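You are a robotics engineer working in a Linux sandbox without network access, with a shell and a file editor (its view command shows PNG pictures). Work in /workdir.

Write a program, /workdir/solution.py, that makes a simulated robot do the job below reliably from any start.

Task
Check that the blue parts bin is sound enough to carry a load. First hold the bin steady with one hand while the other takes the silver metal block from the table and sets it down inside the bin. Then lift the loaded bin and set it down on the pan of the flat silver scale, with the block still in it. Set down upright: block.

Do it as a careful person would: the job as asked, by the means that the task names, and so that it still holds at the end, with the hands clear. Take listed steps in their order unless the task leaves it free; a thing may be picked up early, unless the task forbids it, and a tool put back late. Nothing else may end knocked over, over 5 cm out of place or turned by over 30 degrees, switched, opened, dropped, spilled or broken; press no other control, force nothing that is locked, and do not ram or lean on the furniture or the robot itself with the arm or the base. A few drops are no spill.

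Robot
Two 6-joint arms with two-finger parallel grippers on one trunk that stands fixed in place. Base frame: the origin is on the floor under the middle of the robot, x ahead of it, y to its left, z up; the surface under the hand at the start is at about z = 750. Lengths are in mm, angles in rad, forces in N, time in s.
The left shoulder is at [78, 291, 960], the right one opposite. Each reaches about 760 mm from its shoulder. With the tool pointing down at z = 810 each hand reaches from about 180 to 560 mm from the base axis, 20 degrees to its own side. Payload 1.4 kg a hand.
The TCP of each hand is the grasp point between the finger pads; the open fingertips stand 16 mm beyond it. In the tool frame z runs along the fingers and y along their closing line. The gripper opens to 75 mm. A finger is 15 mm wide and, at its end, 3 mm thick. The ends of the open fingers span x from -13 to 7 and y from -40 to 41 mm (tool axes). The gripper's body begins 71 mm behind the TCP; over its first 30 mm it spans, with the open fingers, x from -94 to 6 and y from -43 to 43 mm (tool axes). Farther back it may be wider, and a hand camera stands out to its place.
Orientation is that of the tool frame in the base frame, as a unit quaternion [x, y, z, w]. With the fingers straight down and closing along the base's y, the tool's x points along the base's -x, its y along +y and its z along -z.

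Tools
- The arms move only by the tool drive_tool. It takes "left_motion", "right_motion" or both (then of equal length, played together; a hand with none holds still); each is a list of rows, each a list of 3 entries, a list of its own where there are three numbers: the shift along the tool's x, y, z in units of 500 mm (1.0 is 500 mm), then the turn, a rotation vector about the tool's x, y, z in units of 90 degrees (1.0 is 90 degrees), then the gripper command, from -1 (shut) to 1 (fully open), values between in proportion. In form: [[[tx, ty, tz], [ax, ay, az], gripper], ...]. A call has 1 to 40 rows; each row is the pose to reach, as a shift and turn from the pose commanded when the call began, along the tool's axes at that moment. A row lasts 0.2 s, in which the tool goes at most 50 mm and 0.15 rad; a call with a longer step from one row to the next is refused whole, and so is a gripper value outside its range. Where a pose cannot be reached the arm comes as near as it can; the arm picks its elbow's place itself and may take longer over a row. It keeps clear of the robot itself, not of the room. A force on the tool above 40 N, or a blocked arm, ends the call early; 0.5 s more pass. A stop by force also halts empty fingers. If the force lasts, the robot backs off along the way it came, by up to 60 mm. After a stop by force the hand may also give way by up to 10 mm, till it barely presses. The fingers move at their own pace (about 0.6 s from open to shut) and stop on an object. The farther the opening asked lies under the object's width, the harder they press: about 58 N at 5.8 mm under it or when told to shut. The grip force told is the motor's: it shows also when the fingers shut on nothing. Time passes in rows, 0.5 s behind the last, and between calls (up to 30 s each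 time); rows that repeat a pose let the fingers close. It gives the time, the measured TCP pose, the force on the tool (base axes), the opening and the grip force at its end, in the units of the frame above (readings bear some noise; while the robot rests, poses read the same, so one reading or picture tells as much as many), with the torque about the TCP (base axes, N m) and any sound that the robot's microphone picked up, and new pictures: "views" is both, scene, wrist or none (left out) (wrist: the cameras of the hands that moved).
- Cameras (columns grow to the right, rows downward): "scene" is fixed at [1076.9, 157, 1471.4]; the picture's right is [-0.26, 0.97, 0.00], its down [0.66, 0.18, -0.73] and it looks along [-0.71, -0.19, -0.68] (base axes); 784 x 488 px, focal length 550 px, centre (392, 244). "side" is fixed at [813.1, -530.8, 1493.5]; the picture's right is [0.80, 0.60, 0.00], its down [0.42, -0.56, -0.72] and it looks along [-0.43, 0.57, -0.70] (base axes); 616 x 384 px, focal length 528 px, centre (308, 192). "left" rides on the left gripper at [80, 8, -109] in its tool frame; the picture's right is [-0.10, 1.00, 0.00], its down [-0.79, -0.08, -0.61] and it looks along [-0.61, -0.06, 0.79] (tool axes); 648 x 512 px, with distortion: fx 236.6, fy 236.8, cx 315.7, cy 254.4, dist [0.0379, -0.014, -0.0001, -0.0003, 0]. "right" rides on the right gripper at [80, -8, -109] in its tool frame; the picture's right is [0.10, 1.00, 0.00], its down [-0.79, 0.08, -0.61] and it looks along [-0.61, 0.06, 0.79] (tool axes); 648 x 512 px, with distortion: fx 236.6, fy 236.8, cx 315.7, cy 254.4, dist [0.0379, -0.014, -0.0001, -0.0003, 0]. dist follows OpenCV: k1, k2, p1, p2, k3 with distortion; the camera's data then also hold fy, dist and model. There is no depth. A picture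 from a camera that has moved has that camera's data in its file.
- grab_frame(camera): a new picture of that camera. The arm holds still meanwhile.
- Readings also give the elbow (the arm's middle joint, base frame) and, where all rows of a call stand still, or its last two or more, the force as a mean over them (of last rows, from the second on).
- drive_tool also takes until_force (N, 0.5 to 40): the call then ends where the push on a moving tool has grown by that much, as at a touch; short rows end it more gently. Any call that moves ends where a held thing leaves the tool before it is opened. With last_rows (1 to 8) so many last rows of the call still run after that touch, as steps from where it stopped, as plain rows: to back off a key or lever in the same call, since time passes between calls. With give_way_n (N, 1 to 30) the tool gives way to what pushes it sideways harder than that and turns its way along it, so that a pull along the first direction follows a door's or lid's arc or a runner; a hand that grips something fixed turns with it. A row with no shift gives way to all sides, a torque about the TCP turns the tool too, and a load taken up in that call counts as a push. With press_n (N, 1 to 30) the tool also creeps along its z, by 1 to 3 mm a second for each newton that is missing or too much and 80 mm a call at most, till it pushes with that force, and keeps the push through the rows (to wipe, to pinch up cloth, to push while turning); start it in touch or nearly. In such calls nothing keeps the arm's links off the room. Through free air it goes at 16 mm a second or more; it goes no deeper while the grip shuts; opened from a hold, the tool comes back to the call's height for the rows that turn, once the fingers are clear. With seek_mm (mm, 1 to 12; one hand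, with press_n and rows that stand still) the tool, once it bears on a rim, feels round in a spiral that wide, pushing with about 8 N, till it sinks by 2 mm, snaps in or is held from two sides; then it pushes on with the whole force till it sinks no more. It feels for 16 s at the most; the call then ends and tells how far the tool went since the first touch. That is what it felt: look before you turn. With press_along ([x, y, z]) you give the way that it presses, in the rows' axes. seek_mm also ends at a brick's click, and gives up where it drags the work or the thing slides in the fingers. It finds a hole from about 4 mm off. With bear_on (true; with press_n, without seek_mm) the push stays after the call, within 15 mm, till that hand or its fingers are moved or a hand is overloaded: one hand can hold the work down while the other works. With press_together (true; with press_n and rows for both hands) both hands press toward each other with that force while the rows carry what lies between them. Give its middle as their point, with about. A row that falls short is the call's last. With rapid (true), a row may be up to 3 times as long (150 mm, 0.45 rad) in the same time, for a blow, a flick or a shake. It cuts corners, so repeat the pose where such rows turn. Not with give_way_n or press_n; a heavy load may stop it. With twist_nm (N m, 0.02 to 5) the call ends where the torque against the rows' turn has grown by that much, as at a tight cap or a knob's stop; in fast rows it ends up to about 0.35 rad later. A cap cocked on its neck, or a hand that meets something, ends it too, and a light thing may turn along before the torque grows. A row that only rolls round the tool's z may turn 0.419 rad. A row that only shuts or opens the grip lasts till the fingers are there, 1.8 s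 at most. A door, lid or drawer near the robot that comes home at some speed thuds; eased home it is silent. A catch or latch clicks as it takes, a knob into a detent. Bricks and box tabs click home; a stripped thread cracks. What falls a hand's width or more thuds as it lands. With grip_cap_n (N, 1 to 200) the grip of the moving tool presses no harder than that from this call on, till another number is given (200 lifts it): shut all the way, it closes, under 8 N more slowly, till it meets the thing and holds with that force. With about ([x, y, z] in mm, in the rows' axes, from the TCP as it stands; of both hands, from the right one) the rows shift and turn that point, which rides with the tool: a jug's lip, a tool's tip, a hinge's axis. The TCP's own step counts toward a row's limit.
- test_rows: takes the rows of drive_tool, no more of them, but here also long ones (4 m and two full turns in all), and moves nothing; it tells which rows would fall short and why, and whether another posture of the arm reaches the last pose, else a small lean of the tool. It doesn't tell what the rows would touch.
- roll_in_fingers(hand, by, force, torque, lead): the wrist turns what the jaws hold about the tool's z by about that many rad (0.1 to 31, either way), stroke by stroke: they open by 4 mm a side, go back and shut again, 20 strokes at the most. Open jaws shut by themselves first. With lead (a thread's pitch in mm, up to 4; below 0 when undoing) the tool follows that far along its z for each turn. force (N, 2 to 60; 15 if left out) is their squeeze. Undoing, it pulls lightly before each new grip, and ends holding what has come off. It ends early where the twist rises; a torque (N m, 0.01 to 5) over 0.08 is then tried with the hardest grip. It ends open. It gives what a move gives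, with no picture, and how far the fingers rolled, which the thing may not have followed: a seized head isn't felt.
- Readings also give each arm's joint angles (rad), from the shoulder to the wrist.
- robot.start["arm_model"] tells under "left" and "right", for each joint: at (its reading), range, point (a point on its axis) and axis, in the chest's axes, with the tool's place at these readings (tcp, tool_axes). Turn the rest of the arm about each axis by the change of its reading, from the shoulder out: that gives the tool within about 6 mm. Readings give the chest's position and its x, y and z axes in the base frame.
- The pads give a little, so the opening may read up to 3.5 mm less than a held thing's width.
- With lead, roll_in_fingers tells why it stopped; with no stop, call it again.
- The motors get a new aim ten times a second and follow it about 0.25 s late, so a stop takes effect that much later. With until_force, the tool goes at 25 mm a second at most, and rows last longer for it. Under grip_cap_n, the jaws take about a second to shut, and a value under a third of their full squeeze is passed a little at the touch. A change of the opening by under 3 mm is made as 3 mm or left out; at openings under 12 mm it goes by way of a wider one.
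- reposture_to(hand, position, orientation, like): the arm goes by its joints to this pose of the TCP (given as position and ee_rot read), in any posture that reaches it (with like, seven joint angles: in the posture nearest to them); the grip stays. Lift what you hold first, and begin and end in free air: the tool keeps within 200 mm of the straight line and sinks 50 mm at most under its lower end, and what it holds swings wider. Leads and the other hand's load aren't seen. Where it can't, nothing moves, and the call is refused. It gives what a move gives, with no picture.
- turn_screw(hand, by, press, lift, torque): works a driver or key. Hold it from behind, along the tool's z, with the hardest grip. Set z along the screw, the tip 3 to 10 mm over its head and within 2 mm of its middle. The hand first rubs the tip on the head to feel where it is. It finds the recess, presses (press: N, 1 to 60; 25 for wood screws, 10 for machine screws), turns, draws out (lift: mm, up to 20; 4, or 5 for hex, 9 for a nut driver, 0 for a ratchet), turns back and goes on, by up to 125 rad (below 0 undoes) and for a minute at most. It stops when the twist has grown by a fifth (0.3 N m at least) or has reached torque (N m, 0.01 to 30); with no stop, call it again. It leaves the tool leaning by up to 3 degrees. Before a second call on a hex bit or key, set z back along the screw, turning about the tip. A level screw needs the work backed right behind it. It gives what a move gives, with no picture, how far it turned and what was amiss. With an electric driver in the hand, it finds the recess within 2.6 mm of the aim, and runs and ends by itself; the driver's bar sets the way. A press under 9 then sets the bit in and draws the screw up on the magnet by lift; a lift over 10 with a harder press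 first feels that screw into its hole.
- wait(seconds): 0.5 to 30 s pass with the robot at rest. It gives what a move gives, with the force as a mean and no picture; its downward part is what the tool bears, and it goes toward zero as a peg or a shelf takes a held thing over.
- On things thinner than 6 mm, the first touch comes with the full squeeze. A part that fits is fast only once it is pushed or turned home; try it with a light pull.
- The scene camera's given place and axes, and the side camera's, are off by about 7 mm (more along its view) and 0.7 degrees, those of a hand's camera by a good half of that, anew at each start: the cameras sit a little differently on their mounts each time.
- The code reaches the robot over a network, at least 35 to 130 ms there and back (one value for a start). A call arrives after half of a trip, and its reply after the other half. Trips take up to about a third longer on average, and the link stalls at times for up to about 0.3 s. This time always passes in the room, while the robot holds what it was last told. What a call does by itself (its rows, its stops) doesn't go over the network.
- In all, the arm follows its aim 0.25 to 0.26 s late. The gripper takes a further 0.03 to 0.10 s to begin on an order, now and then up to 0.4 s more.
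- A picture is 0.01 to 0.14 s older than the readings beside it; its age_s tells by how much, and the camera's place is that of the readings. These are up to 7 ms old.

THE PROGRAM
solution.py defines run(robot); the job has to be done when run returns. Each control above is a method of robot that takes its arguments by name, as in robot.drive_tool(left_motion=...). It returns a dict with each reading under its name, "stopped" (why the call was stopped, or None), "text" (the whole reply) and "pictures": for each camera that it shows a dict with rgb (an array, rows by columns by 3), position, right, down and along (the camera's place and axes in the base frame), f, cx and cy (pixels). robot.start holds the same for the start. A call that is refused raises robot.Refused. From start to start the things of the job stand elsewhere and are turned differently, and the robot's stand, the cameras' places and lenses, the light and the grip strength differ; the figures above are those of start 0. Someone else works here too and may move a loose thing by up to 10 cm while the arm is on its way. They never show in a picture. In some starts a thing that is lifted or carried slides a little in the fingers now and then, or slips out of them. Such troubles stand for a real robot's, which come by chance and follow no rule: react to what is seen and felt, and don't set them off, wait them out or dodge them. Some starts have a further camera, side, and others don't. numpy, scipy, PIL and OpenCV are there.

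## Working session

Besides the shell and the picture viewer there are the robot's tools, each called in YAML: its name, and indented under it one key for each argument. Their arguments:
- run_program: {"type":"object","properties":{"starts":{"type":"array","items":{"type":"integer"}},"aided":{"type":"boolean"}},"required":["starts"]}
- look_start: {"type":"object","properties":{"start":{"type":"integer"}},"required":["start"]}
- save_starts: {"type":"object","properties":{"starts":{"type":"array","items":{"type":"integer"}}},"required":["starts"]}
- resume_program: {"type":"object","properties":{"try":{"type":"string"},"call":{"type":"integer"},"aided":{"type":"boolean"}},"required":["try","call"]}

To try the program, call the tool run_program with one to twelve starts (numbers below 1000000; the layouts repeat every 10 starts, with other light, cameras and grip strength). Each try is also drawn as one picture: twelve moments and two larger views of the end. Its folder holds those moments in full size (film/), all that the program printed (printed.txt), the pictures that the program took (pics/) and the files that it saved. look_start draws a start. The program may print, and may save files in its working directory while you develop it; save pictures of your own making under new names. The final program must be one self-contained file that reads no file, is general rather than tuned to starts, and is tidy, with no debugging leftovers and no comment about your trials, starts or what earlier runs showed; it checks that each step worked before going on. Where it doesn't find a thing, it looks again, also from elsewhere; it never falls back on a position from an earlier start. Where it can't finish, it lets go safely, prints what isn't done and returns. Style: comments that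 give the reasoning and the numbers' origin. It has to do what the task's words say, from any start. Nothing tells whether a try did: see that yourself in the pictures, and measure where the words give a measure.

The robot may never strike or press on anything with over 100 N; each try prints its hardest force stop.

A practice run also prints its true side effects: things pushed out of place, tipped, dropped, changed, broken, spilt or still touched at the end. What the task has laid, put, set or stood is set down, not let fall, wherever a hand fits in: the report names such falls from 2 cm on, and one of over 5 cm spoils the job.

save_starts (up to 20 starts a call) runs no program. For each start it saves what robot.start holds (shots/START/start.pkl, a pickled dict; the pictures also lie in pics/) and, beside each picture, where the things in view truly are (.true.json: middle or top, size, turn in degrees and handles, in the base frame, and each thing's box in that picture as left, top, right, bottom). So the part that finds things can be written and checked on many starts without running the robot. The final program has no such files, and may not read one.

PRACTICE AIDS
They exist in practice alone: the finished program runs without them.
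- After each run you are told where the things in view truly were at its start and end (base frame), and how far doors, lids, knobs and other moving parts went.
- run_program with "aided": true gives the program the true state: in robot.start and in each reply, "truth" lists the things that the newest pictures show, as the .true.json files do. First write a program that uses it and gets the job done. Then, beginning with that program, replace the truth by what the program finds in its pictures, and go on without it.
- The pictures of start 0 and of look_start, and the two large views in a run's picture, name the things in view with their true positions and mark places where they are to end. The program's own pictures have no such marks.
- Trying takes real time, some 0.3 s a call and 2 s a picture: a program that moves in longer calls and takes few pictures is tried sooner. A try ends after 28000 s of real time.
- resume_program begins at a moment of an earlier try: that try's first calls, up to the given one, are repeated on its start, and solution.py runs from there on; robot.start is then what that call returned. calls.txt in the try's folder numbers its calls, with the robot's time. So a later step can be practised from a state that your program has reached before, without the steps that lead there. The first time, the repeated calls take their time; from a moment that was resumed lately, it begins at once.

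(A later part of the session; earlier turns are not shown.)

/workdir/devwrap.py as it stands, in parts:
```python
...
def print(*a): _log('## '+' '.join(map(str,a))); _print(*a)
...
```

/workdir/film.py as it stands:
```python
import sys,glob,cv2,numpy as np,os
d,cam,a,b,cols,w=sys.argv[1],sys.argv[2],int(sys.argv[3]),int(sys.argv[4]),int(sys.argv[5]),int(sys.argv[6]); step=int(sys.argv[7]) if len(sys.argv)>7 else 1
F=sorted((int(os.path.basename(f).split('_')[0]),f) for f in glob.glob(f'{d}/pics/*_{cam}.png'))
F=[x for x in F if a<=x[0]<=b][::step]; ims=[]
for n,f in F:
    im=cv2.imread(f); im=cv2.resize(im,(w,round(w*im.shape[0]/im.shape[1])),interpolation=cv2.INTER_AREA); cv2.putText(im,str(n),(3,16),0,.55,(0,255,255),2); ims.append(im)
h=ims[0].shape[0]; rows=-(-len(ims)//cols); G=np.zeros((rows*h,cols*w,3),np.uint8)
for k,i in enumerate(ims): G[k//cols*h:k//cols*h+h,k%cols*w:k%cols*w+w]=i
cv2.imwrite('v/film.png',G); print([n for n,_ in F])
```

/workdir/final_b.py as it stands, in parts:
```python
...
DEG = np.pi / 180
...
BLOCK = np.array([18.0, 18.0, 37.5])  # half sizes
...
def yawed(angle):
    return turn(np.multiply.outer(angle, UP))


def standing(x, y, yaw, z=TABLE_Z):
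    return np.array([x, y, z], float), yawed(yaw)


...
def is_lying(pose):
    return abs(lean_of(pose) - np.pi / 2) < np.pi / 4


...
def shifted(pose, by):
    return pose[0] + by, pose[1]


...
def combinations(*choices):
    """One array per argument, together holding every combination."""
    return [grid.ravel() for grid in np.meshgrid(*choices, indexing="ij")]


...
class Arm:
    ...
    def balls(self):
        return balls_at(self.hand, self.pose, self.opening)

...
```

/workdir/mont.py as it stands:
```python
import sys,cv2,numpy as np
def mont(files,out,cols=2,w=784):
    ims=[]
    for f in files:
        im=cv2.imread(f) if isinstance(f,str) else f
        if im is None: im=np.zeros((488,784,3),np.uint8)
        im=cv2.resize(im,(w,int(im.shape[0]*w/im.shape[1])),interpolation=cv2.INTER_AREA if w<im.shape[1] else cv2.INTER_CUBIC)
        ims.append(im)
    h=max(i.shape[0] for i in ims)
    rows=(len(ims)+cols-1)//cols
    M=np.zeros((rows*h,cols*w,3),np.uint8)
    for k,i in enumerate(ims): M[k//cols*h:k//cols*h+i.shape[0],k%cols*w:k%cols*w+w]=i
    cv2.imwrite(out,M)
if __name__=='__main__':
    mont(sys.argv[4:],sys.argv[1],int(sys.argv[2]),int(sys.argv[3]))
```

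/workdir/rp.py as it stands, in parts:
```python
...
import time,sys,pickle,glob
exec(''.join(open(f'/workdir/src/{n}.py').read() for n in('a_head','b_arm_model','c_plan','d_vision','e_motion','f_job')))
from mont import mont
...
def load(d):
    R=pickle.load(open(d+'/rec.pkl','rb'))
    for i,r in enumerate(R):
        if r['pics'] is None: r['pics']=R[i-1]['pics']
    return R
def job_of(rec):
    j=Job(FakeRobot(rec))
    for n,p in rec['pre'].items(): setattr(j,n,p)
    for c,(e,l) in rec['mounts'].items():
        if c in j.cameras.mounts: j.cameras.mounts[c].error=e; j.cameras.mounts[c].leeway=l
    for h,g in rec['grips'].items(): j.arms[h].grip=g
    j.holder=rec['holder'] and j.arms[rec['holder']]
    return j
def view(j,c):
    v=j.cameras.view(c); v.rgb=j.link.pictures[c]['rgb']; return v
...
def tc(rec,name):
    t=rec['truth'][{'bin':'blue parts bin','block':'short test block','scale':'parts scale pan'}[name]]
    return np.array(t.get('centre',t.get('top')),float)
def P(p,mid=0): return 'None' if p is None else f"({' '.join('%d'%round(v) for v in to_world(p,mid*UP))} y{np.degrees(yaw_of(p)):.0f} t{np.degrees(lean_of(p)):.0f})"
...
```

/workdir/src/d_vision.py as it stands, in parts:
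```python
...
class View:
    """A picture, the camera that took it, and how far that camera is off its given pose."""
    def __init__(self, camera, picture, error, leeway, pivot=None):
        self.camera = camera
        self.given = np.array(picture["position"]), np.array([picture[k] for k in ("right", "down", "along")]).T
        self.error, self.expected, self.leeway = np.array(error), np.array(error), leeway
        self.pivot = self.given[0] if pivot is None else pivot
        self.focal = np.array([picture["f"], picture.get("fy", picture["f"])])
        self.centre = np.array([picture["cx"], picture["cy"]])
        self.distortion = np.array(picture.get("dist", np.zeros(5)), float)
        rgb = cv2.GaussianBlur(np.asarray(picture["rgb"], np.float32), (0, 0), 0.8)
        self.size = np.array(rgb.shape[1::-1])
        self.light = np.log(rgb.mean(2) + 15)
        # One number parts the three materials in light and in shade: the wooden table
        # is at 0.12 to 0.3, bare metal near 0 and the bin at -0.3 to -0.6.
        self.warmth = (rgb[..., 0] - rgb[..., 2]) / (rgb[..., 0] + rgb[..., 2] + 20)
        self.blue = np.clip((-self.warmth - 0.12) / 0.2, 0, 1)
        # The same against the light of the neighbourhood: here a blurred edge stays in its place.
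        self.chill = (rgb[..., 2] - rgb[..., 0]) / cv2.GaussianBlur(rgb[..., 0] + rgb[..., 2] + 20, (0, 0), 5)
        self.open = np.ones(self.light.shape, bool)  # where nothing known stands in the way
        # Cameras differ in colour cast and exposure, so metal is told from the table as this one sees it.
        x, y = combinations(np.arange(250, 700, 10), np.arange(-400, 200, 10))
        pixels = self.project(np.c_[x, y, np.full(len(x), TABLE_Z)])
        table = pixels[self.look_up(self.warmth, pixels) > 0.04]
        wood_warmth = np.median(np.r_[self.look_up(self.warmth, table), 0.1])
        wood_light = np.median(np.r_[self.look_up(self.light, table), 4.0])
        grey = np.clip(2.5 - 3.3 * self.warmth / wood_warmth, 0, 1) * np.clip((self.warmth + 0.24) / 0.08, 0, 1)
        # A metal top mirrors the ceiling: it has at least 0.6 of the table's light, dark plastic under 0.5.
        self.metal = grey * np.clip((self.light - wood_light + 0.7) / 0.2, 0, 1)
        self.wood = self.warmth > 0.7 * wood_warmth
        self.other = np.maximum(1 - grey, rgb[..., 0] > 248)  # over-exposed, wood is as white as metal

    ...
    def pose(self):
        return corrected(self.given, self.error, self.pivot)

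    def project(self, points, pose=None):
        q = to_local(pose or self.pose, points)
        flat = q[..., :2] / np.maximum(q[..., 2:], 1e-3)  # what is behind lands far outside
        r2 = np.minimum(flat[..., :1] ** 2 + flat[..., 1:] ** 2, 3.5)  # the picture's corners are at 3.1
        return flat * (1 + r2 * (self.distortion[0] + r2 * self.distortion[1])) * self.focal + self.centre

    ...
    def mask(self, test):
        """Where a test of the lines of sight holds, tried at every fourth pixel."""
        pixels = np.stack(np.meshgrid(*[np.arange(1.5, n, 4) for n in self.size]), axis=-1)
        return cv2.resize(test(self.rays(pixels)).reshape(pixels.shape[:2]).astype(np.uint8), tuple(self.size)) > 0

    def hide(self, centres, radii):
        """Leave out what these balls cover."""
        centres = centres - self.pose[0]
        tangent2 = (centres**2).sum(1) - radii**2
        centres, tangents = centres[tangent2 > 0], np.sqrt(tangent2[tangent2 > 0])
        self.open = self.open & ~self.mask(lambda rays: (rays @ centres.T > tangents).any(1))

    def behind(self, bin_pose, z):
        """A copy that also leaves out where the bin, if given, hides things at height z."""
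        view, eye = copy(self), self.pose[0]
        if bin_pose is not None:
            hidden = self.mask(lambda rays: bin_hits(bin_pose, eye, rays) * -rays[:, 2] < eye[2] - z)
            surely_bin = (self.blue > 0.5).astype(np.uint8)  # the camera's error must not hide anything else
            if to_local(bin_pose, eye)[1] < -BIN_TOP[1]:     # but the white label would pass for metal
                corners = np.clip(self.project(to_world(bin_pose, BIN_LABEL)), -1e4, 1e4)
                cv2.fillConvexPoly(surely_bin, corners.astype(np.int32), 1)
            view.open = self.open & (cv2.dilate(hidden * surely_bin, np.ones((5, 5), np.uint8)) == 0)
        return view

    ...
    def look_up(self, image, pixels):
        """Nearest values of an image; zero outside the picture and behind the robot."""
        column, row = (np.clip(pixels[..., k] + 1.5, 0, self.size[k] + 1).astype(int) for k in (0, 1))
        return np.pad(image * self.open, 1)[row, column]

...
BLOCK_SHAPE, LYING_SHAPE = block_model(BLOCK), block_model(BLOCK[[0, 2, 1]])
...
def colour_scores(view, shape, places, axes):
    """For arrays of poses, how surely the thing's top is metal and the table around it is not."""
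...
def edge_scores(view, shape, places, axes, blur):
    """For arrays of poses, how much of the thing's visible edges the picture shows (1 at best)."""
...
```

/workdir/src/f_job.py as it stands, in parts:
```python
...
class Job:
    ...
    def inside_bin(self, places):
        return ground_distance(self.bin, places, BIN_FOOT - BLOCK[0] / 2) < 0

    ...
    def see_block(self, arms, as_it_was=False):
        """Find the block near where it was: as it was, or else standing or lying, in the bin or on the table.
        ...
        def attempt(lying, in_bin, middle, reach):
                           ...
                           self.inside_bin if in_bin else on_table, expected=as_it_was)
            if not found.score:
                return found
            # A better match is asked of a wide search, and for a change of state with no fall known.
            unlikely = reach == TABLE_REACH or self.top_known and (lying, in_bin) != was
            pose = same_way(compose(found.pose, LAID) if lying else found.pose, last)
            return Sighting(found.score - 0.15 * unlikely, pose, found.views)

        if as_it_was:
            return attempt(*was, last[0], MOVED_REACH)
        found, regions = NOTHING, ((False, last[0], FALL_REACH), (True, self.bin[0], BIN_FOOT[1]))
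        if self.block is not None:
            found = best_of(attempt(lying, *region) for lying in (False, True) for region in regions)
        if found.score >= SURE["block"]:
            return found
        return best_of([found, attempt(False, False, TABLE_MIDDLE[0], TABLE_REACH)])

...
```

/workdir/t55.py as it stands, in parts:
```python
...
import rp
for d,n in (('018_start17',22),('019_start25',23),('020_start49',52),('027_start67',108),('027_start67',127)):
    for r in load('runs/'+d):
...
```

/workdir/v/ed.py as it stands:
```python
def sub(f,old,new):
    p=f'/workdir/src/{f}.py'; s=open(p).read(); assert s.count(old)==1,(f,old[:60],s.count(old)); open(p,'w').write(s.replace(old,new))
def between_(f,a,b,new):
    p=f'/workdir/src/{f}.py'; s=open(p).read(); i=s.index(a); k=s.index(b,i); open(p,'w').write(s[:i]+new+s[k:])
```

run_program:
  starts: [63,65,66,68,72]
  aided: true

```text
start 63: the program ran to its end; ended at 187 s after 136 calls; force stops 0; side effects: none; picture: runs/033_start63/film.png
truly, at the start (base frame, mm): blue parts bin middle [413.0, -61.0, 812.0], turned -160.0 degrees; short test block middle [228.0, -272.0, 787.0], turned 118.0 degrees; cover bin top [413.0, -61.0, 754.0], turned -160.0 degrees; parts scale pan top [677.0, 72.0, 768.0], turned -135.0 degrees; speed dial middle [488.0, -421.0, 804.0], turned to 70.0 degrees (shut 0.0, open 70.0); usb stick middle [316.0, -411.0, 754.0], turned -65.0 degrees; probe button middle [517.0, -390.0, 798.0], slid to -0.0 (shut 0.0, open 3.0); down button middle [538.0, -364.0, 798.0], slid to -0.0 (shut 0.0, open 3.0); power switch middle [573.0, -335.0, 798.0], turned to 20.0 degrees (shut 0.0, open 20.0); parts scale tare button middle [565.0, 107.0, 769.0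], slid to -0.0 (shut 0.0, open 2.0); cycle button middle [539.0, -408.0, 798.0], slid to -0.0 (shut 0.0, open 3.0); up button middle [560.0, -382.0, 798.0], slid to -0.0 (shut 0.0, open 3.0); emergency stop middle [534.0, -458.0, 815.0], slid to 0.0 (shut 0.0, open 7.0); jog box middle [558.0, -401.0, 773.0], turned -129.0 degrees; parts scale middle [665.0, 85.0, 759.0], turned -135.0 degrees
truly, at the end (base frame, mm): blue parts bin middle [681.0, 73.0, 830.0], turned -170.0 degrees; short test block middle [680.0, 28.0, 809.0], turned -124.0 degrees; cover bin top [681.0, 73.0, 772.0], turned -170.0 degrees; parts scale pan top [677.0, 72.0, 768.0], turned -135.0 degrees; usb stick middle [316.0, -411.0, 754.0], turned -65.0 degrees; speed dial middle [488.0, -421.0, 804.0], turned to 70.0 degrees (shut 0.0, open 70.0); probe button middle [517.0, -390.0, 798.0], slid to -0.0 (shut 0.0, open 3.0); down button middle [538.0, -364.0, 798.0], slid to -0.0 (shut 0.0, open 3.0); cycle button middle [539.0, -408.0, 798.0], slid to -0.0 (shut 0.0, open 3.0); emergency stop middle [534.0, -458.0, 815.0], slid to 0.0 (shut 0.0, open 7.0); up button middle [560.0, -382.0, 798.0], slid to -0.0 (shut 0.0, open 3.0); power switch middle [573.0, -335.0, 798.0], turned to 20.0 degrees (shut 0.0, open 20.0); jog box middle [558.0, -401.0, 773.0], turned -129.0 degrees; parts scale tare button middle [565.0, 107.0, 769.0], slid to -0.0 (shut 0.0, open 2.0)
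truly, parts that move: speed dial turns from 0 (shut) to 70 (open) degrees: 70 at the start, 70 to 70 on the way, 70 at the end; probe button slides from 0 (shut) to 3 (open) mm: -0 at the start, -0 to -0 on the way, -0 at the end; down button slides from 0 (shut) to 3 (open) mm: -0 at the start, -0 to -0 on the way, -0 at the end; power switch turns from 0 (shut) to 20 (open) degrees: 20 at the start, 20 to 20 on the way, 20 at the end; parts scale tare button slides from 0 (shut) to 2 (open) mm: -0 at the start, -0 to -0 on the way, -0 at the end; cycle button slides from 0 (shut) to 3 (open) mm: -0 at the start, -0 to -0 on the way, -0 at the end; up button slides from 0 (shut) to 3 (open) mm: -0 at the start, -0 to -0 on the way, -0 at the end; emergency stop slides from 0 (shut) to 7 (open) mm: 0 at the start, 0 to 0 on the way, 0 at the end
Trouble: the block is out of sight.
Done: the bin stands on the scale's pan with the block upright in it.

start 65: the program ran to its end; ended at 117 s after 99 calls; force stops 0; side effects: none; picture: runs/033_start65/film.png
truly, at the start (base frame, mm): blue parts bin middle [438.0, -13.0, 812.0], turned -115.0 degrees; short test block middle [259.0, -96.0, 787.0], turned -86.0 degrees; cover bin top [438.0, -13.0, 754.0], turned -115.0 degrees; parts scale pan top [677.0, 143.0, 768.0], turned -135.0 degrees; parts scale tare button middle [565.0, 178.0, 769.0], slid to -0.0 (shut 0.0, open 2.0); usb stick middle [316.0, -340.0, 754.0], turned -65.0 degrees; speed dial middle [488.0, -350.0, 804.0], turned to 70.0 degrees (shut 0.0, open 70.0); probe button middle [517.0, -319.0, 798.0], slid to -0.0 (shut 0.0, open 3.0); down button middle [538.0, -293.0, 798.0], slid to -0.0 (shut 0.0, open 3.0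); parts scale middle [665.0, 156.0, 759.0], turned -135.0 degrees; power switch middle [573.0, -264.0, 798.0], turned to 20.0 degrees (shut 0.0, open 20.0); cycle button middle [539.0, -337.0, 798.0], slid to -0.0 (shut 0.0, open 3.0); up button middle [560.0, -311.0, 798.0], slid to -0.0 (shut 0.0, open 3.0)
truly, at the end (base frame, mm): blue parts bin middle [670.0, 132.0, 830.0], turned -40.0 degrees; short test block middle [688.0, 171.0, 809.0], turned -40.0 degrees; cover bin top [670.0, 132.0, 772.0], turned -40.0 degrees; parts scale pan top [677.0, 143.0, 768.0], turned -135.0 degrees; speed dial middle [488.0, -350.0, 804.0], turned to 70.0 degrees (shut 0.0, open 70.0); usb stick middle [316.0, -340.0, 754.0], turned -65.0 degrees; probe button middle [517.0, -319.0, 798.0], slid to -0.0 (shut 0.0, open 3.0); emergency stop middle [534.0, -387.0, 815.0], slid to 0.0 (shut 0.0, open 7.0); down button middle [538.0, -293.0, 798.0], slid to -0.0 (shut 0.0, open 3.0); cycle button middle [539.0, -337.0, 798.0], slid to -0.0 (shut 0.0, open 3.0); up button middle [560.0, -311.0, 798.0], slid to -0.0 (shut 0.0, open 3.0); jog box middle [558.0, -330.0, 773.0], turned -129.0 degrees; power switch middle [573.0, -264.0, 798.0], turned to 20.0 degrees (shut 0.0, open 20.0); parts scale tare button middle [565.0, 178.0, 769.0], slid to -0.0 (shut 0.0, open 2.0); parts scale middle [665.0, 156.0, 759.0], turned -135.0 degrees
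truly, parts that move: parts scale tare button slides from 0 (shut) to 2 (open) mm: -0 at the start, -0 to -0 on the way, -0 at the end; speed dial turns from 0 (shut) to 70 (open) degrees: 70 at the start, 70 to 70 on the way, 70 at the end; probe button slides from 0 (shut) to 3 (open) mm: -0 at the start, -0 to -0 on the way, -0 at the end; down button slides from 0 (shut) to 3 (open) mm: -0 at the start, -0 to -0 on the way, -0 at the end; power switch turns from 0 (shut) to 20 (open) degrees: 20 at the start, 20 to 20 on the way, 20 at the end; cycle button slides from 0 (shut) to 3 (open) mm: -0 at the start, -0 to -0 on the way, -0 at the end; up button slides from 0 (shut) to 3 (open) mm: -0 at the start, -0 to -0 on the way, -0 at the end; emergency stop slides from 0 (shut) to 7 (open) mm: 0 at the start, 0 to 0 on the way, 0 at the end
Done: the bin stands on the scale's pan with the block upright in it.

start 66: the program ran to its end; ended at 128 s after 109 calls; force stops 0; side effects: none; picture: runs/033_start66/film.png
truly, at the start (base frame, mm): blue parts bin middle [467.0, 5.0, 812.0], turned 36.0 degrees; short test block middle [269.0, -102.0, 787.0], turned -166.0 degrees; cover bin top [467.0, 5.0, 754.0], turned 36.0 degrees; parts scale pan top [677.0, 143.0, 768.0], turned -135.0 degrees; usb stick middle [316.0, -340.0, 754.0], turned -65.0 degrees; parts scale tare button middle [565.0, 178.0, 769.0], slid to -0.0 (shut 0.0, open 2.0); down button middle [538.0, -293.0, 798.0], slid to -0.0 (shut 0.0, open 3.0); probe button middle [517.0, -319.0, 798.0], slid to -0.0 (shut 0.0, open 3.0); speed dial middle [488.0, -350.0, 804.0], turned to 70.0 degrees (shut 0.0, open 70.0); power switch middle [573.0, -264.0, 798.0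], turned to 20.0 degrees (shut 0.0, open 20.0); up button middle [560.0, -311.0, 798.0], slid to -0.0 (shut 0.0, open 3.0); cycle button middle [539.0, -337.0, 798.0], slid to -0.0 (shut 0.0, open 3.0); jog box middle [558.0, -330.0, 773.0], turned -129.0 degrees; emergency stop middle [534.0, -387.0, 815.0], slid to 0.0 (shut 0.0, open 7.0); parts scale middle [665.0, 156.0, 759.0], turned -135.0 degrees
truly, at the end (base frame, mm): blue parts bin middle [680.0, 143.0, 830.0], turned 136.0 degrees; short test block middle [705.0, 181.0, 809.0], turned -136.0 degrees; cover bin top [680.0, 143.0, 772.0], turned 136.0 degrees; parts scale pan top [677.0, 143.0, 768.0], turned -135.0 degrees; speed dial middle [488.0, -350.0, 804.0], turned to 70.0 degrees (shut 0.0, open 70.0); usb stick middle [316.0, -340.0, 754.0], turned -65.0 degrees; probe button middle [517.0, -319.0, 798.0], slid to -0.0 (shut 0.0, open 3.0); emergency stop middle [534.0, -387.0, 815.0], slid to 0.0 (shut 0.0, open 7.0); down button middle [538.0, -293.0, 798.0], slid to -0.0 (shut 0.0, open 3.0); cycle button middle [539.0, -337.0, 798.0], slid to -0.0 (shut 0.0, open 3.0); up button middle [560.0, -311.0, 798.0], slid to -0.0 (shut 0.0, open 3.0); jog box middle [558.0, -330.0, 773.0], turned -129.0 degrees; power switch middle [573.0, -264.0, 798.0], turned to 20.0 degrees (shut 0.0, open 20.0); parts scale tare button middle [565.0, 178.0, 769.0], slid to -0.0 (shut 0.0, open 2.0); parts scale middle [665.0, 156.0, 759.0], turned -135.0 degrees
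truly, parts that move: parts scale tare button slides from 0 (shut) to 2 (open) mm: -0 at the start, -0 to -0 on the way, -0 at the end; down button slides from 0 (shut) to 3 (open) mm: -0 at the start, -0 to -0 on the way, -0 at the end; probe button slides from 0 (shut) to 3 (open) mm: -0 at the start, -0 to -0 on the way, -0 at the end; speed dial turns from 0 (shut) to 70 (open) degrees: 70 at the start, 70 to 70 on the way, 70 at the end; power switch turns from 0 (shut) to 20 (open) degrees: 20 at the start, 20 to 20 on the way, 20 at the end; up button slides from 0 (shut) to 3 (open) mm: -0 at the start, -0 to -0 on the way, -0 at the end; cycle button slides from 0 (shut) to 3 (open) mm: -0 at the start, -0 to -0 on the way, -0 at the end; emergency stop slides from 0 (shut) to 7 (open) mm: 0 at the start, 0 to 0 on the way, 0 at the end
Done: the bin stands on the scale's pan with the block upright in it.

start 68: the program ran to its end; ended at 117 s after 98 calls; force stops 0; side effects: none; picture: runs/033_start68/film.png
truly, at the start (base frame, mm): blue parts bin middle [445.0, -28.0, 812.0], turned -158.0 degrees; short test block middle [316.0, -151.0, 787.0], turned -83.0 degrees; cover bin top [445.0, -28.0, 754.0], turned -158.0 degrees; parts scale pan top [713.0, 107.0, 768.0], turned -135.0 degrees; usb stick middle [352.0, -375.0, 754.0], turned -65.0 degrees; parts scale tare button middle [600.0, 142.0, 769.0], slid to -0.0 (shut 0.0, open 2.0); speed dial middle [523.0, -385.0, 804.0], turned to 70.0 degrees (shut 0.0, open 70.0); probe button middle [552.0, -354.0, 798.0], slid to -0.0 (shut 0.0, open 3.0); down button middle [573.0, -329.0, 798.0], slid to -0.0 (shut 0.0, open 3.0); power switch middle [608.0, -300.0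, 798.0], turned to 20.0 degrees (shut 0.0, open 20.0); cycle button middle [575.0, -373.0, 798.0], slid to -0.0 (shut 0.0, open 3.0); up button middle [595.0, -347.0, 798.0], slid to -0.0 (shut 0.0, open 3.0); jog box middle [593.0, -366.0, 773.0], turned -129.0 degrees; emergency stop middle [569.0, -423.0, 815.0], slid to 0.0 (shut 0.0, open 7.0)
truly, at the end (base frame, mm): blue parts bin middle [731.0, 106.0, 830.0], turned -159.0 degrees; short test block middle [751.0, 88.0, 809.0], turned -159.0 degrees; cover bin top [731.0, 106.0, 772.0], turned -159.0 degrees; parts scale pan top [713.0, 107.0, 768.0], turned -135.0 degrees; usb stick middle [352.0, -375.0, 754.0], turned -65.0 degrees; speed dial middle [523.0, -385.0, 804.0], turned to 70.0 degrees (shut 0.0, open 70.0); probe button middle [552.0, -354.0, 798.0], slid to -0.0 (shut 0.0, open 3.0); down button middle [573.0, -329.0, 798.0], slid to -0.0 (shut 0.0, open 3.0); cycle button middle [575.0, -373.0, 798.0], slid to -0.0 (shut 0.0, open 3.0); emergency stop middle [569.0, -423.0, 815.0], slid to 0.0 (shut 0.0, open 7.0); up button middle [595.0, -347.0, 798.0], slid to -0.0 (shut 0.0, open 3.0); power switch middle [608.0, -300.0, 798.0], turned to 20.0 degrees (shut 0.0, open 20.0); jog box middle [593.0, -366.0, 773.0], turned -129.0 degrees; parts scale tare button middle [600.0, 142.0, 769.0], slid to -0.0 (shut 0.0, open 2.0)
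truly, parts that move: parts scale tare button slides from 0 (shut) to 2 (open) mm: -0 at the start, -0 to -0 on the way, -0 at the end; speed dial turns from 0 (shut) to 70 (open) degrees: 70 at the start, 70 to 70 on the way, 70 at the end; probe button slides from 0 (shut) to 3 (open) mm: -0 at the start, -0 to -0 on the way, -0 at the end; down button slides from 0 (shut) to 3 (open) mm: -0 at the start, -0 to -0 on the way, -0 at the end; power switch turns from 0 (shut) to 20 (open) degrees: 20 at the start, 20 to 20 on the way, 20 at the end; cycle button slides from 0 (shut) to 3 (open) mm: -0 at the start, -0 to -0 on the way, -0 at the end; up button slides from 0 (shut) to 3 (open) mm: -0 at the start, -0 to -0 on the way, -0 at the end; emergency stop slides from 0 (shut) to 7 (open) mm: 0 at the start, 0 to 0 on the way, 0 at the end
Done: the bin stands on the scale's pan with the block upright in it.

start 72: the program ran to its end; ended at 110 s after 96 calls; force stops 0; side effects: none; picture: runs/033_start72/film.png
truly, at the start (base frame, mm): blue parts bin middle [557.0, -27.0, 812.0], turned 28.0 degrees; short test block middle [474.0, -175.0, 787.0], turned -11.0 degrees; cover bin top [557.0, -27.0, 754.0], turned 28.0 degrees; parts scale pan top [713.0, 108.0, 768.0], turned -135.0 degrees; usb stick middle [352.0, -375.0, 754.0], turned -65.0 degrees; parts scale tare button middle [600.0, 142.0, 769.0], slid to -0.0 (shut 0.0, open 2.0); speed dial middle [523.0, -385.0, 804.0], turned to 70.0 degrees (shut 0.0, open 70.0); down button middle [573.0, -329.0, 798.0], slid to -0.0 (shut 0.0, open 3.0); probe button middle [552.0, -354.0, 798.0], slid to -0.0 (shut 0.0, open 3.0); power switch middle [609.0, -299.0,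 798.0], turned to 20.0 degrees (shut 0.0, open 20.0); up button middle [595.0, -347.0, 798.0], slid to -0.0 (shut 0.0, open 3.0); cycle button middle [575.0, -372.0, 798.0], slid to -0.0 (shut 0.0, open 3.0); jog box middle [593.0, -366.0, 773.0], turned -129.0 degrees; emergency stop middle [569.0, -423.0, 815.0], slid to 0.0 (shut 0.0, open 7.0)
truly, at the end (base frame, mm): blue parts bin middle [735.0, 132.0, 830.0], turned 32.0 degrees; short test block middle [763.0, 96.0, 809.0], turned 31.0 degrees; cover bin top [735.0, 132.0, 772.0], turned 32.0 degrees; parts scale pan top [713.0, 108.0, 768.0], turned -135.0 degrees; usb stick middle [352.0, -375.0, 754.0], turned -65.0 degrees; speed dial middle [523.0, -385.0, 804.0], turned to 70.0 degrees (shut 0.0, open 70.0); probe button middle [552.0, -354.0, 798.0], slid to -0.0 (shut 0.0, open 3.0); down button middle [573.0, -329.0, 798.0], slid to -0.0 (shut 0.0, open 3.0); cycle button middle [575.0, -372.0, 798.0], slid to -0.0 (shut 0.0, open 3.0); emergency stop middle [569.0, -423.0, 815.0], slid to 0.0 (shut 0.0, open 7.0); up button middle [595.0, -347.0, 798.0], slid to -0.0 (shut 0.0, open 3.0); power switch middle [609.0, -299.0, 798.0], turned to 20.0 degrees (shut 0.0, open 20.0); jog box middle [593.0, -366.0, 773.0], turned -129.0 degrees; parts scale tare button middle [600.0, 142.0, 769.0], slid to -0.0 (shut 0.0, open 2.0)
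truly, parts that move: parts scale tare button slides from 0 (shut) to 2 (open) mm: -0 at the start, -0 to -0 on the way, -0 at the end; speed dial turns from 0 (shut) to 70 (open) degrees: 70 at the start, 70 to 70 on the way, 70 at the end; down button slides from 0 (shut) to 3 (open) mm: -0 at the start, -0 to -0 on the way, -0 at the end; probe button slides from 0 (shut) to 3 (open) mm: -0 at the start, -0 to -0 on the way, -0 at the end; power switch turns from 0 (shut) to 20 (open) degrees: 20 at the start, 20 to 20 on the way, 20 at the end; up button slides from 0 (shut) to 3 (open) mm: -0 at the start, -0 to -0 on the way, -0 at the end; cycle button slides from 0 (shut) to 3 (open) mm: -0 at the start, -0 to -0 on the way, -0 at the end; emergency stop slides from 0 (shut) to 7 (open) mm: 0 at the start, 0 to 0 on the way, 0 at the end
Done: the bin stands on the scale's pan with the block upright in it.
```

```bash
cd /workdir && cut -c1-175 runs/033_start63/log.txt | head -42; python3 film.py runs/033_start63 right 1 50 4 360
```

```text
0 0s see_bin 1.30 (405 -58 812 y-160 t0) [413 -61 812 y-160 t0] sc le[-6,9,11,-1,3,-2] ri[-7,-4,3,-1,1,1]
0 0s see_footing 1.30 (405 -58 812 y-160 t0) [413 -61 812 y-160 t0] sc le[-6,9,11,-1,3,-2] ri[-7,-4,3,-1,1,1]
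0 0s see_scale 0.84 (669 75 768 y-135 t0) [677 72 768 y-135 t0] sc
0 0s see_block 0.73 (220 -269 788 y28 t0) [228 -272 787 y118 t0] sc ri[-9,-3,4,-1,2,1]
5 15s see_bin 1.45 (405 -59 813 y-160 t0) [413 -61 812 y-160 t0] sc le[-11,18,0,0,0,0]
8 18s see_bin 1.15 (404 -58 813 y-160 t0) [413 -61 812 y-160 t0] sc le[-12,18,-5,1,-1,0]
10 24s take bin left open 2.7 grip [ 72.8 -22.1 102.6] 58
12 24s see_bin 0.98 (406 -60 813 y-160 t0) [414 -61 813 y-160 t0] sc ri[-10,3,1,-1,2,1]
15 30s see_block 1.11 (219 -270 787 y27 t0) [228 -272 787 y118 t0] sc ri[-9,-3,5,-2,2,1]
18 33s see_block 0.00 None [228 -272 787 y118 t0] 
## Trouble: the block is out of sight.
23 41s see_bin 0.96 (408 -60 813 y-160 t0) [415 -61 813 y-160 t0] sc ri[-7,1,-2,0,2,1]
23 41s see_footing 0.96 (408 -60 813 y-160 t0) [415 -61 813 y-160 t0] sc ri[-7,1,-2,0,2,1]
23 41s see_scale inf (669 75 768 y-135 t0) [677 72 768 y-135 t0] 
23 41s see_block 0.69 (221 -270 787 y28 t0) [228 -272 787 y118 t0] sc
30 54s see_bin 1.66 (410 -61 812 y-160 t0) [415 -62 812 y-160 t0] sc le[-12,11,1,0,0,-1] ri[-8,2,-3,0,1,0]
30 54s see_footing 1.66 (410 -61 812 y-160 t0) [415 -62 812 y-160 t0] sc le[-12,11,1,0,0,-1] ri[-8,2,-3,0,1,0]
30 54s see_scale inf (669 75 768 y-135 t0) [677 72 768 y-135 t0] 
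30 54s see_block 0.88 (223 -272 787 y28 t0) [228 -272 787 y118 t0] sc le[-11,12,2,0,0,-1]
33 62s see_bin 1.48 (408 -61 812 y-160 t0) [415 -62 812 y-160 t0] sc le[-10,16,0,0,0,0]
36 65s see_bin 1.11 (408 -61 812 y-160 t0) [415 -62 812 y-160 t0] sc le[-11,16,-5,1,-1,0]
38 71s take bin left open 2.7 grip [ 72.1 -21.  100.9] 57
40 71s see_bin 0.93 (411 -61 812 y-159 t0) [417 -61 813 y-160 t0] sc ri[-8,1,-2,0,2,1]
43 77s see_block 1.07 (221 -271 787 y27 t0) [228 -272 787 y118 t0] sc ri[-7,-5,3,-2,2,1]
46 80s see_block 0.68 (223 -276 787 y28 t0) [228 -272 787 y118 t0] ri[-7,-5,4,-2,2,1]
48 85s take block right open 35.7 grip [ 1.9 -0.7 24.9] 15
51 89s watch_block 0.79 (223 -271 938 y28 t1) [228 -269 936 y118 t0] grip [-1.2 -2.6 23.4] 14
54 101s watch_block 0.57 (417 -112 939 y155 t1) [427 -111 935 y-115 t2] grip [ 0.1 -2.9 21.8] 15
54 101s watch_rim 0.84 (419 -110 933 y155 t1) [427 -111 935 y-115 t2]
59 110s set_down (415 -107 791 y156 t0) held (415 -105 789 y156 t0) F [3.6, 1.3, 3.7]
65 118s see_bin 0.96 (412 -61 812 y-160 t0) [418 -62 813 y-160 t0] sc ri[-7,2,0,0,2,1]
65 118s see_footing 0.96 (412 -61 812 y-160 t0) [418 -62 813 y-160 t0] sc ri[-7,2,0,0,2,1]
65 118s see_scale inf (669 75 768 y-135 t0) [677 72 768 y-135 t0] 
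65 118s see_block 0.59 (419 -107 791 y157 t0) [424 -107 792 y-114 t0] sc
66 126s look_at True right [ 416.2 -106.9  787.5] [0. 0. 1.]
68 126s see_block 1.17 (419 -106 791 y157 t0) [424 -107 791 y-114 t0] sc ri[-7,-2,-2,-3,2,1]
80 142s watch_bin 0.74 (411 -64 860 y-160 t2) [416 -64 859 y-160 t2] blk [421 -109 838 y-114 t2]
80 142s see_scale inf (669 75 768 y-135 t0) [677 72 768 y-135 t0] 
88 148s watch_bin 0.77 (486 -56 862 y-166 t1) [493 -57 864 y-165 t1] blk [495 -103 844 y-119 t1]
88 148s see_scale inf (669 75 768 y-135 t0) [677 72 768 y-135 t0] 
95 153s watch_bin 0.77 (555 -41 864 y-166 t0) [561 -42 866 y-166 t1] blk [563 -88 846 y-120 t1]
95 153s see_scale inf (669 75 768 y-135 t0) [677 72 768 y-135 t0] 
[15, 19, 22, 28, 37, 49]
```

View /workdir/v/film.png

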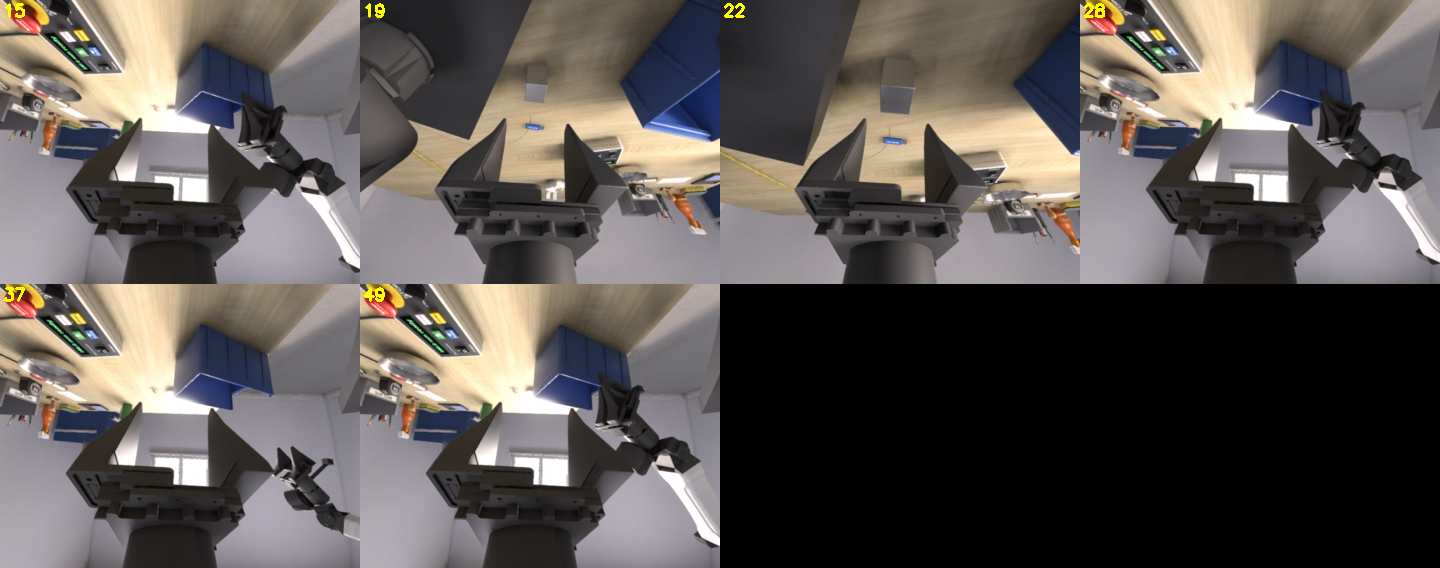

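```bash
cd /workdir && export OMP_NUM_THREADS=1 OPENBLAS_NUM_THREADS=1; cat > t56.py <<'EOF'
from rp import *
for d,ns in (('033_start63',(15,18,46)),('027_start67',(108,))):
  for r in load('runs/'+d):
    if r['name']=='see_block' and r['n'] in ns:
        j=job_of(r); lying=is_lying(j.block); shape=LYING_SHAPE if lying else BLOCK_SHAPE
        v=j.cameras.view('right').behind(j.bin,825); lw=j.block[1][:,2 if lying else 1]; base=standing(*j.block[0][:2],np.arctan2(-lw[0],lw[1]),j.block[0][2])
        dx,dy,a=combinations(np.arange(-30,31,6.),np.arange(-30,31,6.),np.arange(-1,2)*10*DEG)
        pl,ax=base[0]+np.c_[dx,dy,0*dx],yawed(a)@base[1]
        e=edge_scores(v,shape,pl,ax,3.); b=e.argmax()
        top=v.project(pl[b]+shape.top@ax[b].T); ar=v.project(pl[b]+shape.around@ax[b].T)
        x, y = combinations(np.arange(250, 700, 10), np.arange(-400, 200, 10)); px=v.project(np.c_[x,y,0*x+750]); t=px[v.look_up(v.warmth,px)>.04]
        np.set_printoptions(precision=2)
        print(d,r['n'],'edge',e[b].round(2),P((pl[b],ax[b])),'colour',colour_scores(v,shape,pl[b:b+1],ax[b:b+1]).round(2),'\n  metal',v.look_up(v.metal,top),'\n  light',v.look_up(v.light,top),'wood',np.median(v.look_up(v.light,t)).round(2),'\n  warm',v.look_up(v.warmth,top),'wood',np.median(v.look_up(v.warmth,t)).round(2),'other',v.look_up(v.other,ar).mean().round(2),'around light',v.look_up(v.light,ar))
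EOF
python3 t56.py
```

```text
033_start63 15 edge 0.66 (214 -257 788 y28 t0) colour [1.] 
  metal [1. 1. 1. 1. 1. 1. 1. 1.] 
  light [4.99 5.02 5.05 4.96 5.02 4.94 4.96 4.98] wood 5.26 
  warm [-0.01 -0.   -0.   -0.01 -0.   -0.   -0.01 -0.01] wood 0.15 other 0.88 around light [4.98 4.55 4.72 5.01 4.88 4.93 4.66 4.74]
033_start63 18 edge 0.61 (219 -276 787 y27 t0) colour [0.2] 
  metal [0.48 0.42 0.78 0.54 0.47 0.67 0.54 0.74] 
  light [4.63 4.62 4.69 4.64 4.63 4.67 4.64 4.68] wood 5.25 
  warm [-0.01 -0.01 -0.01 -0.01 -0.01 -0.01 -0.01 -0.01] wood 0.15 other 0.88 around light [4.86 4.5  4.73 4.65 4.85 4.89 4.59 4.64]
033_start63 46 edge 0.55 (221 -277 787 y27 t0) colour [0.52] 
  metal [0.67 0.47 0.87 0.71 0.66 0.82 0.65 0.82] 
  light [4.66 4.62 4.7  4.66 4.66 4.69 4.65 4.69] wood 5.23 
  warm [-0.01 -0.01 -0.01 -0.01 -0.01 -0.01 -0.01 -0.01] wood 0.15 other 0.88 around light [4.88 4.51 4.72 4.66 4.84 4.89 4.6  4.63]
027_start67 108 edge 0.71 (427 -222 768 y-1 t0) colour [0.01] 
  metal [1.   0.28 0.   1.   0.08 1.   0.59 0.09] 
  light [4.59 4.31 4.22 4.59 4.28 4.62 4.37 4.28] wood 5.01 
  warm [-0.12 -0.17 -0.18 -0.13 -0.18 -0.12 -0.15 -0.18] wood 0.09 other 0.89 around light [4.79 4.76 4.27 4.77 4.29 4.84 4.73 4.29]
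```

```bash
cd /workdir && export OMP_NUM_THREADS=1 OPENBLAS_NUM_THREADS=1; cd v && cat > e15.py <<'EOF'
from ed import *
sub('d_vision','''        grey = np.clip(2.5 - 3.3 * self.warmth / wood_warmth, 0, 1) * np.clip((self.warmth + 0.24) / 0.08, 0, 1)
''','''        self.grey = np.clip(2.5 - 3.3 * self.warmth / wood_warmth, 0, 1) * np.clip((self.warmth + 0.24) / 0.08, 0, 1)
''')
sub('d_vision','self.metal = grey * np','self.metal = self.grey * np')
sub('d_vision','np.maximum(1 - grey, rgb','np.maximum(1 - self.grey, rgb')
between_('d_vision','    def hide(self, centres, radii):','    def behind(self','''    def covered(self, centres, radii):
        """Where the picture has these balls."""
        centres = centres - self.pose[0]
        tangent2 = (centres**2).sum(1) - radii**2
        centres, tangents = centres[tangent2 > 0], np.sqrt(tangent2[tangent2 > 0])
        return self.mask(lambda rays: (rays @ centres.T > tangents).any(1))

    def hide(self, centres, radii):
        self.open = self.open & ~self.covered(centres, radii)

    def expect_block(self, place):
        """Around this place dark grey counts as metal too: the block may mirror a hand that is about to take it."""
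        self.metal = np.where(self.covered(place[None], np.linalg.norm(BLOCK) + np.array([15])), self.grey, self.metal)

''')
sub('f_job','''        if as_it_was:
            return attempt(''','''        if as_it_was:
            for view in views:
                view.expect_block(last[0])
            return attempt(''')
EOF
python3 e15.py; cd ..; awk 'length>120{print FILENAME": "FNR}' src/*.py
cat > t57.py <<'EOF'
# close looks, with and without expect_block; also with the expectation off by 80 mm (as if the block had been moved)
from rp import *
import rp
from multiprocessing import Pool
_e=View.expect_block
def one(f):
    out=[]; d=f[:-8]; rng=np.random.default_rng(len(d)+int(d.split('start')[1]))
    for r in load(d):
        if r['name']!='see_block' or not r['kw'].get('as_it_was') or len(r['args'][0])!=1: continue
        T=tc(r,'block'); h=r['args'][0][0]; a=rng.uniform(0,6.28); res=[]
        for off in (0,80):
            for new in (0,1):
                try:
                    j=job_of(r); View.expect_block=_e if new else (lambda *a:None); rp.FAINT=0.3 if new else 0.42
                    true=j.block; inside=j.inside_bin(true[0]); j.block=shifted(j.block,off*np.array([np.cos(a),np.sin(a),0]))
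                    if j.inside_bin(j.block[0])!=inside: j.block=true
                    s=j.see_block([j.arms[h]],as_it_was=True)
                    res.append((s.score,np.linalg.norm((s.pose[0]-T)[:2]) if s.score else -1,any(v.camera==h for v in s.views)))
                except KeyError: res.append((np.nan,)*3)
        out.append((d[5:],r['n'],np.array(res,float)))
    return out
if __name__=='__main__':
    F=[f for f in sorted(glob.glob('runs/0*/rec.pkl')) if int(f[5:8])>=17]
    R=sum(Pool(2).map(one,F,chunksize=1),[]); A=np.array([r[2] for r in R]); np.set_printoptions(precision=2); print(len(A))
    for k,n in enumerate(('old','new','old moved','new moved')): print(n,'none',(A[:,k,0]==0).sum(),'hand misses',(A[:,k,2]==0).sum(),'wrong',(A[:,k,1]>22).sum(),'median err',np.nanmedian(A[:,k,1]).round(1),'nan',np.isnan(A[:,k,0]).sum())
    for r in R:
        a=r[2]
        if a[1,2]!=1 or a[1,1]>22 or a[3,1]>22 or a[0,2]!=1: print(r[:2],a.ravel())
EOF
timeout 575 python3 t57.py
```

```text
184
old none 24 hand misses 29 wrong 3 median err 4.5 nan 0
new none 19 hand misses 20 wrong 5 median err 4.8 nan 0
old moved none 25 hand misses 30 wrong 4 median err 4.7 nan 0
new moved none 25 hand misses 30 wrong 4 median err 4.7 nan 0
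('018_start17', 22) [1.11 5.93 0.   1.52 6.02 1.   0.98 5.95 0.   0.98 5.95 0.  ]
('019_start33', 82) [ 0.   -1.    0.    0.56 31.62  1.    0.   -1.    0.    0.   -1.    0.  ]
('020_start44', 19) [1.11 6.45 0.   1.56 6.93 1.   1.1  6.43 0.   1.1  6.43 0.  ]
('020_start49', 52) [ 0. -1.  0.  0. -1.  0.  0. -1.  0.  0. -1.  0.]
('020_start49', 209) [ 0. -1.  0.  0. -1.  0.  0. -1.  0.  0. -1.  0.]
('020_start49', 214) [ 0. -1.  0.  0. -1.  0.  0. -1.  0.  0. -1.  0.]
('020_start49', 219) [  0.    -1.     0.     0.48 168.08   1.     0.    -1.     0.     0.    -1.     0.  ]
('020_start49', 228) [ 0. -1.  0.  0. -1.  0.  0. -1.  0.  0. -1.  0.]
('020_start49', 233) [ 0. -1.  0.  0. -1.  0.  0. -1.  0.  0. -1.  0.]
('020_start49', 238) [ 0. -1.  0.  0. -1.  0.  0. -1.  0.  0. -1.  0.]
('020_start49', 243) [ 0. -1.  0.  0. -1.  0.  0. -1.  0.  0. -1.  0.]
('020_start49', 252) [ 0. -1.  0.  0. -1.  0.  0. -1.  0.  0. -1.  0.]
('020_start49', 257) [ 0.   -1.    0.    0.   -1.    0.    0.43 26.52  0.    0.43 26.52  0.  ]
('020_start49', 262) [ 0. -1.  0.  0. -1.  0.  0. -1.  0.  0. -1.  0.]
('020_start49', 271) [ 0. -1.  0.  0. -1.  0.  0. -1.  0.  0. -1.  0.]
('020_start49', 276) [  0.45 162.19   1.     0.45 162.19   1.     0.48  28.55   1.     0.48  28.55   1.  ]
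('020_start49', 281) [ 0.42 43.47  0.    0.42 43.47  0.    0.42 43.47  0.    0.42 43.47  0.  ]
('020_start49', 286) [ 0. -1.  0.  0. -1.  0.  0. -1.  0.  0. -1.  0.]
('020_start49', 295) [ 0. -1.  0.  0. -1.  0.  0. -1.  0.  0. -1.  0.]
('020_start49', 300) [ 0. -1.  0.  0. -1.  0.  0. -1.  0.  0. -1.  0.]
('020_start49', 305) [ 0. -1.  0.  0. -1.  0.  0. -1.  0.  0. -1.  0.]
('020_start49', 310) [ 0. -1.  0.  0. -1.  0.  0. -1.  0.  0. -1.  0.]
('020_start49', 319) [ 0. -1.  0.  0. -1.  0.  0. -1.  0.  0. -1.  0.]
('020_start49', 324) [  0.43  28.69   1.     0.43  28.69   1.     0.45 163.14   1.     0.46 163.14   1.  ]
('020_start49', 329) [ 0. -1.  0.  0. -1.  0.  0. -1.  0.  0. -1.  0.]
('020_start49', 334) [ 0. -1.  0.  0. -1.  0.  0. -1.  0.  0. -1.  0.]
('027_start67', 108) [0.5  3.11 0.   0.93 2.73 1.   0.42 3.02 0.   0.42 3.02 0.  ]
('027_start67', 127) [ 0.42  3.88  0.    0.82  2.81  1.    0.   -1.    0.    0.   -1.    0.  ]
('033_start63', 18) [ 0.   -1.    0.    0.63  7.51  1.    0.   -1.    0.    0.   -1.    0.  ]
('033_start63', 46) [ 0.   -1.    0.    0.59  6.37  1.    0.   -1.    0.    0.   -1.    0.  ]
('033_start65', 18) [ 0.   -1.    0.    0.47  9.38  1.    0.42  9.29  1.    0.42  9.29  1.  ]
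```

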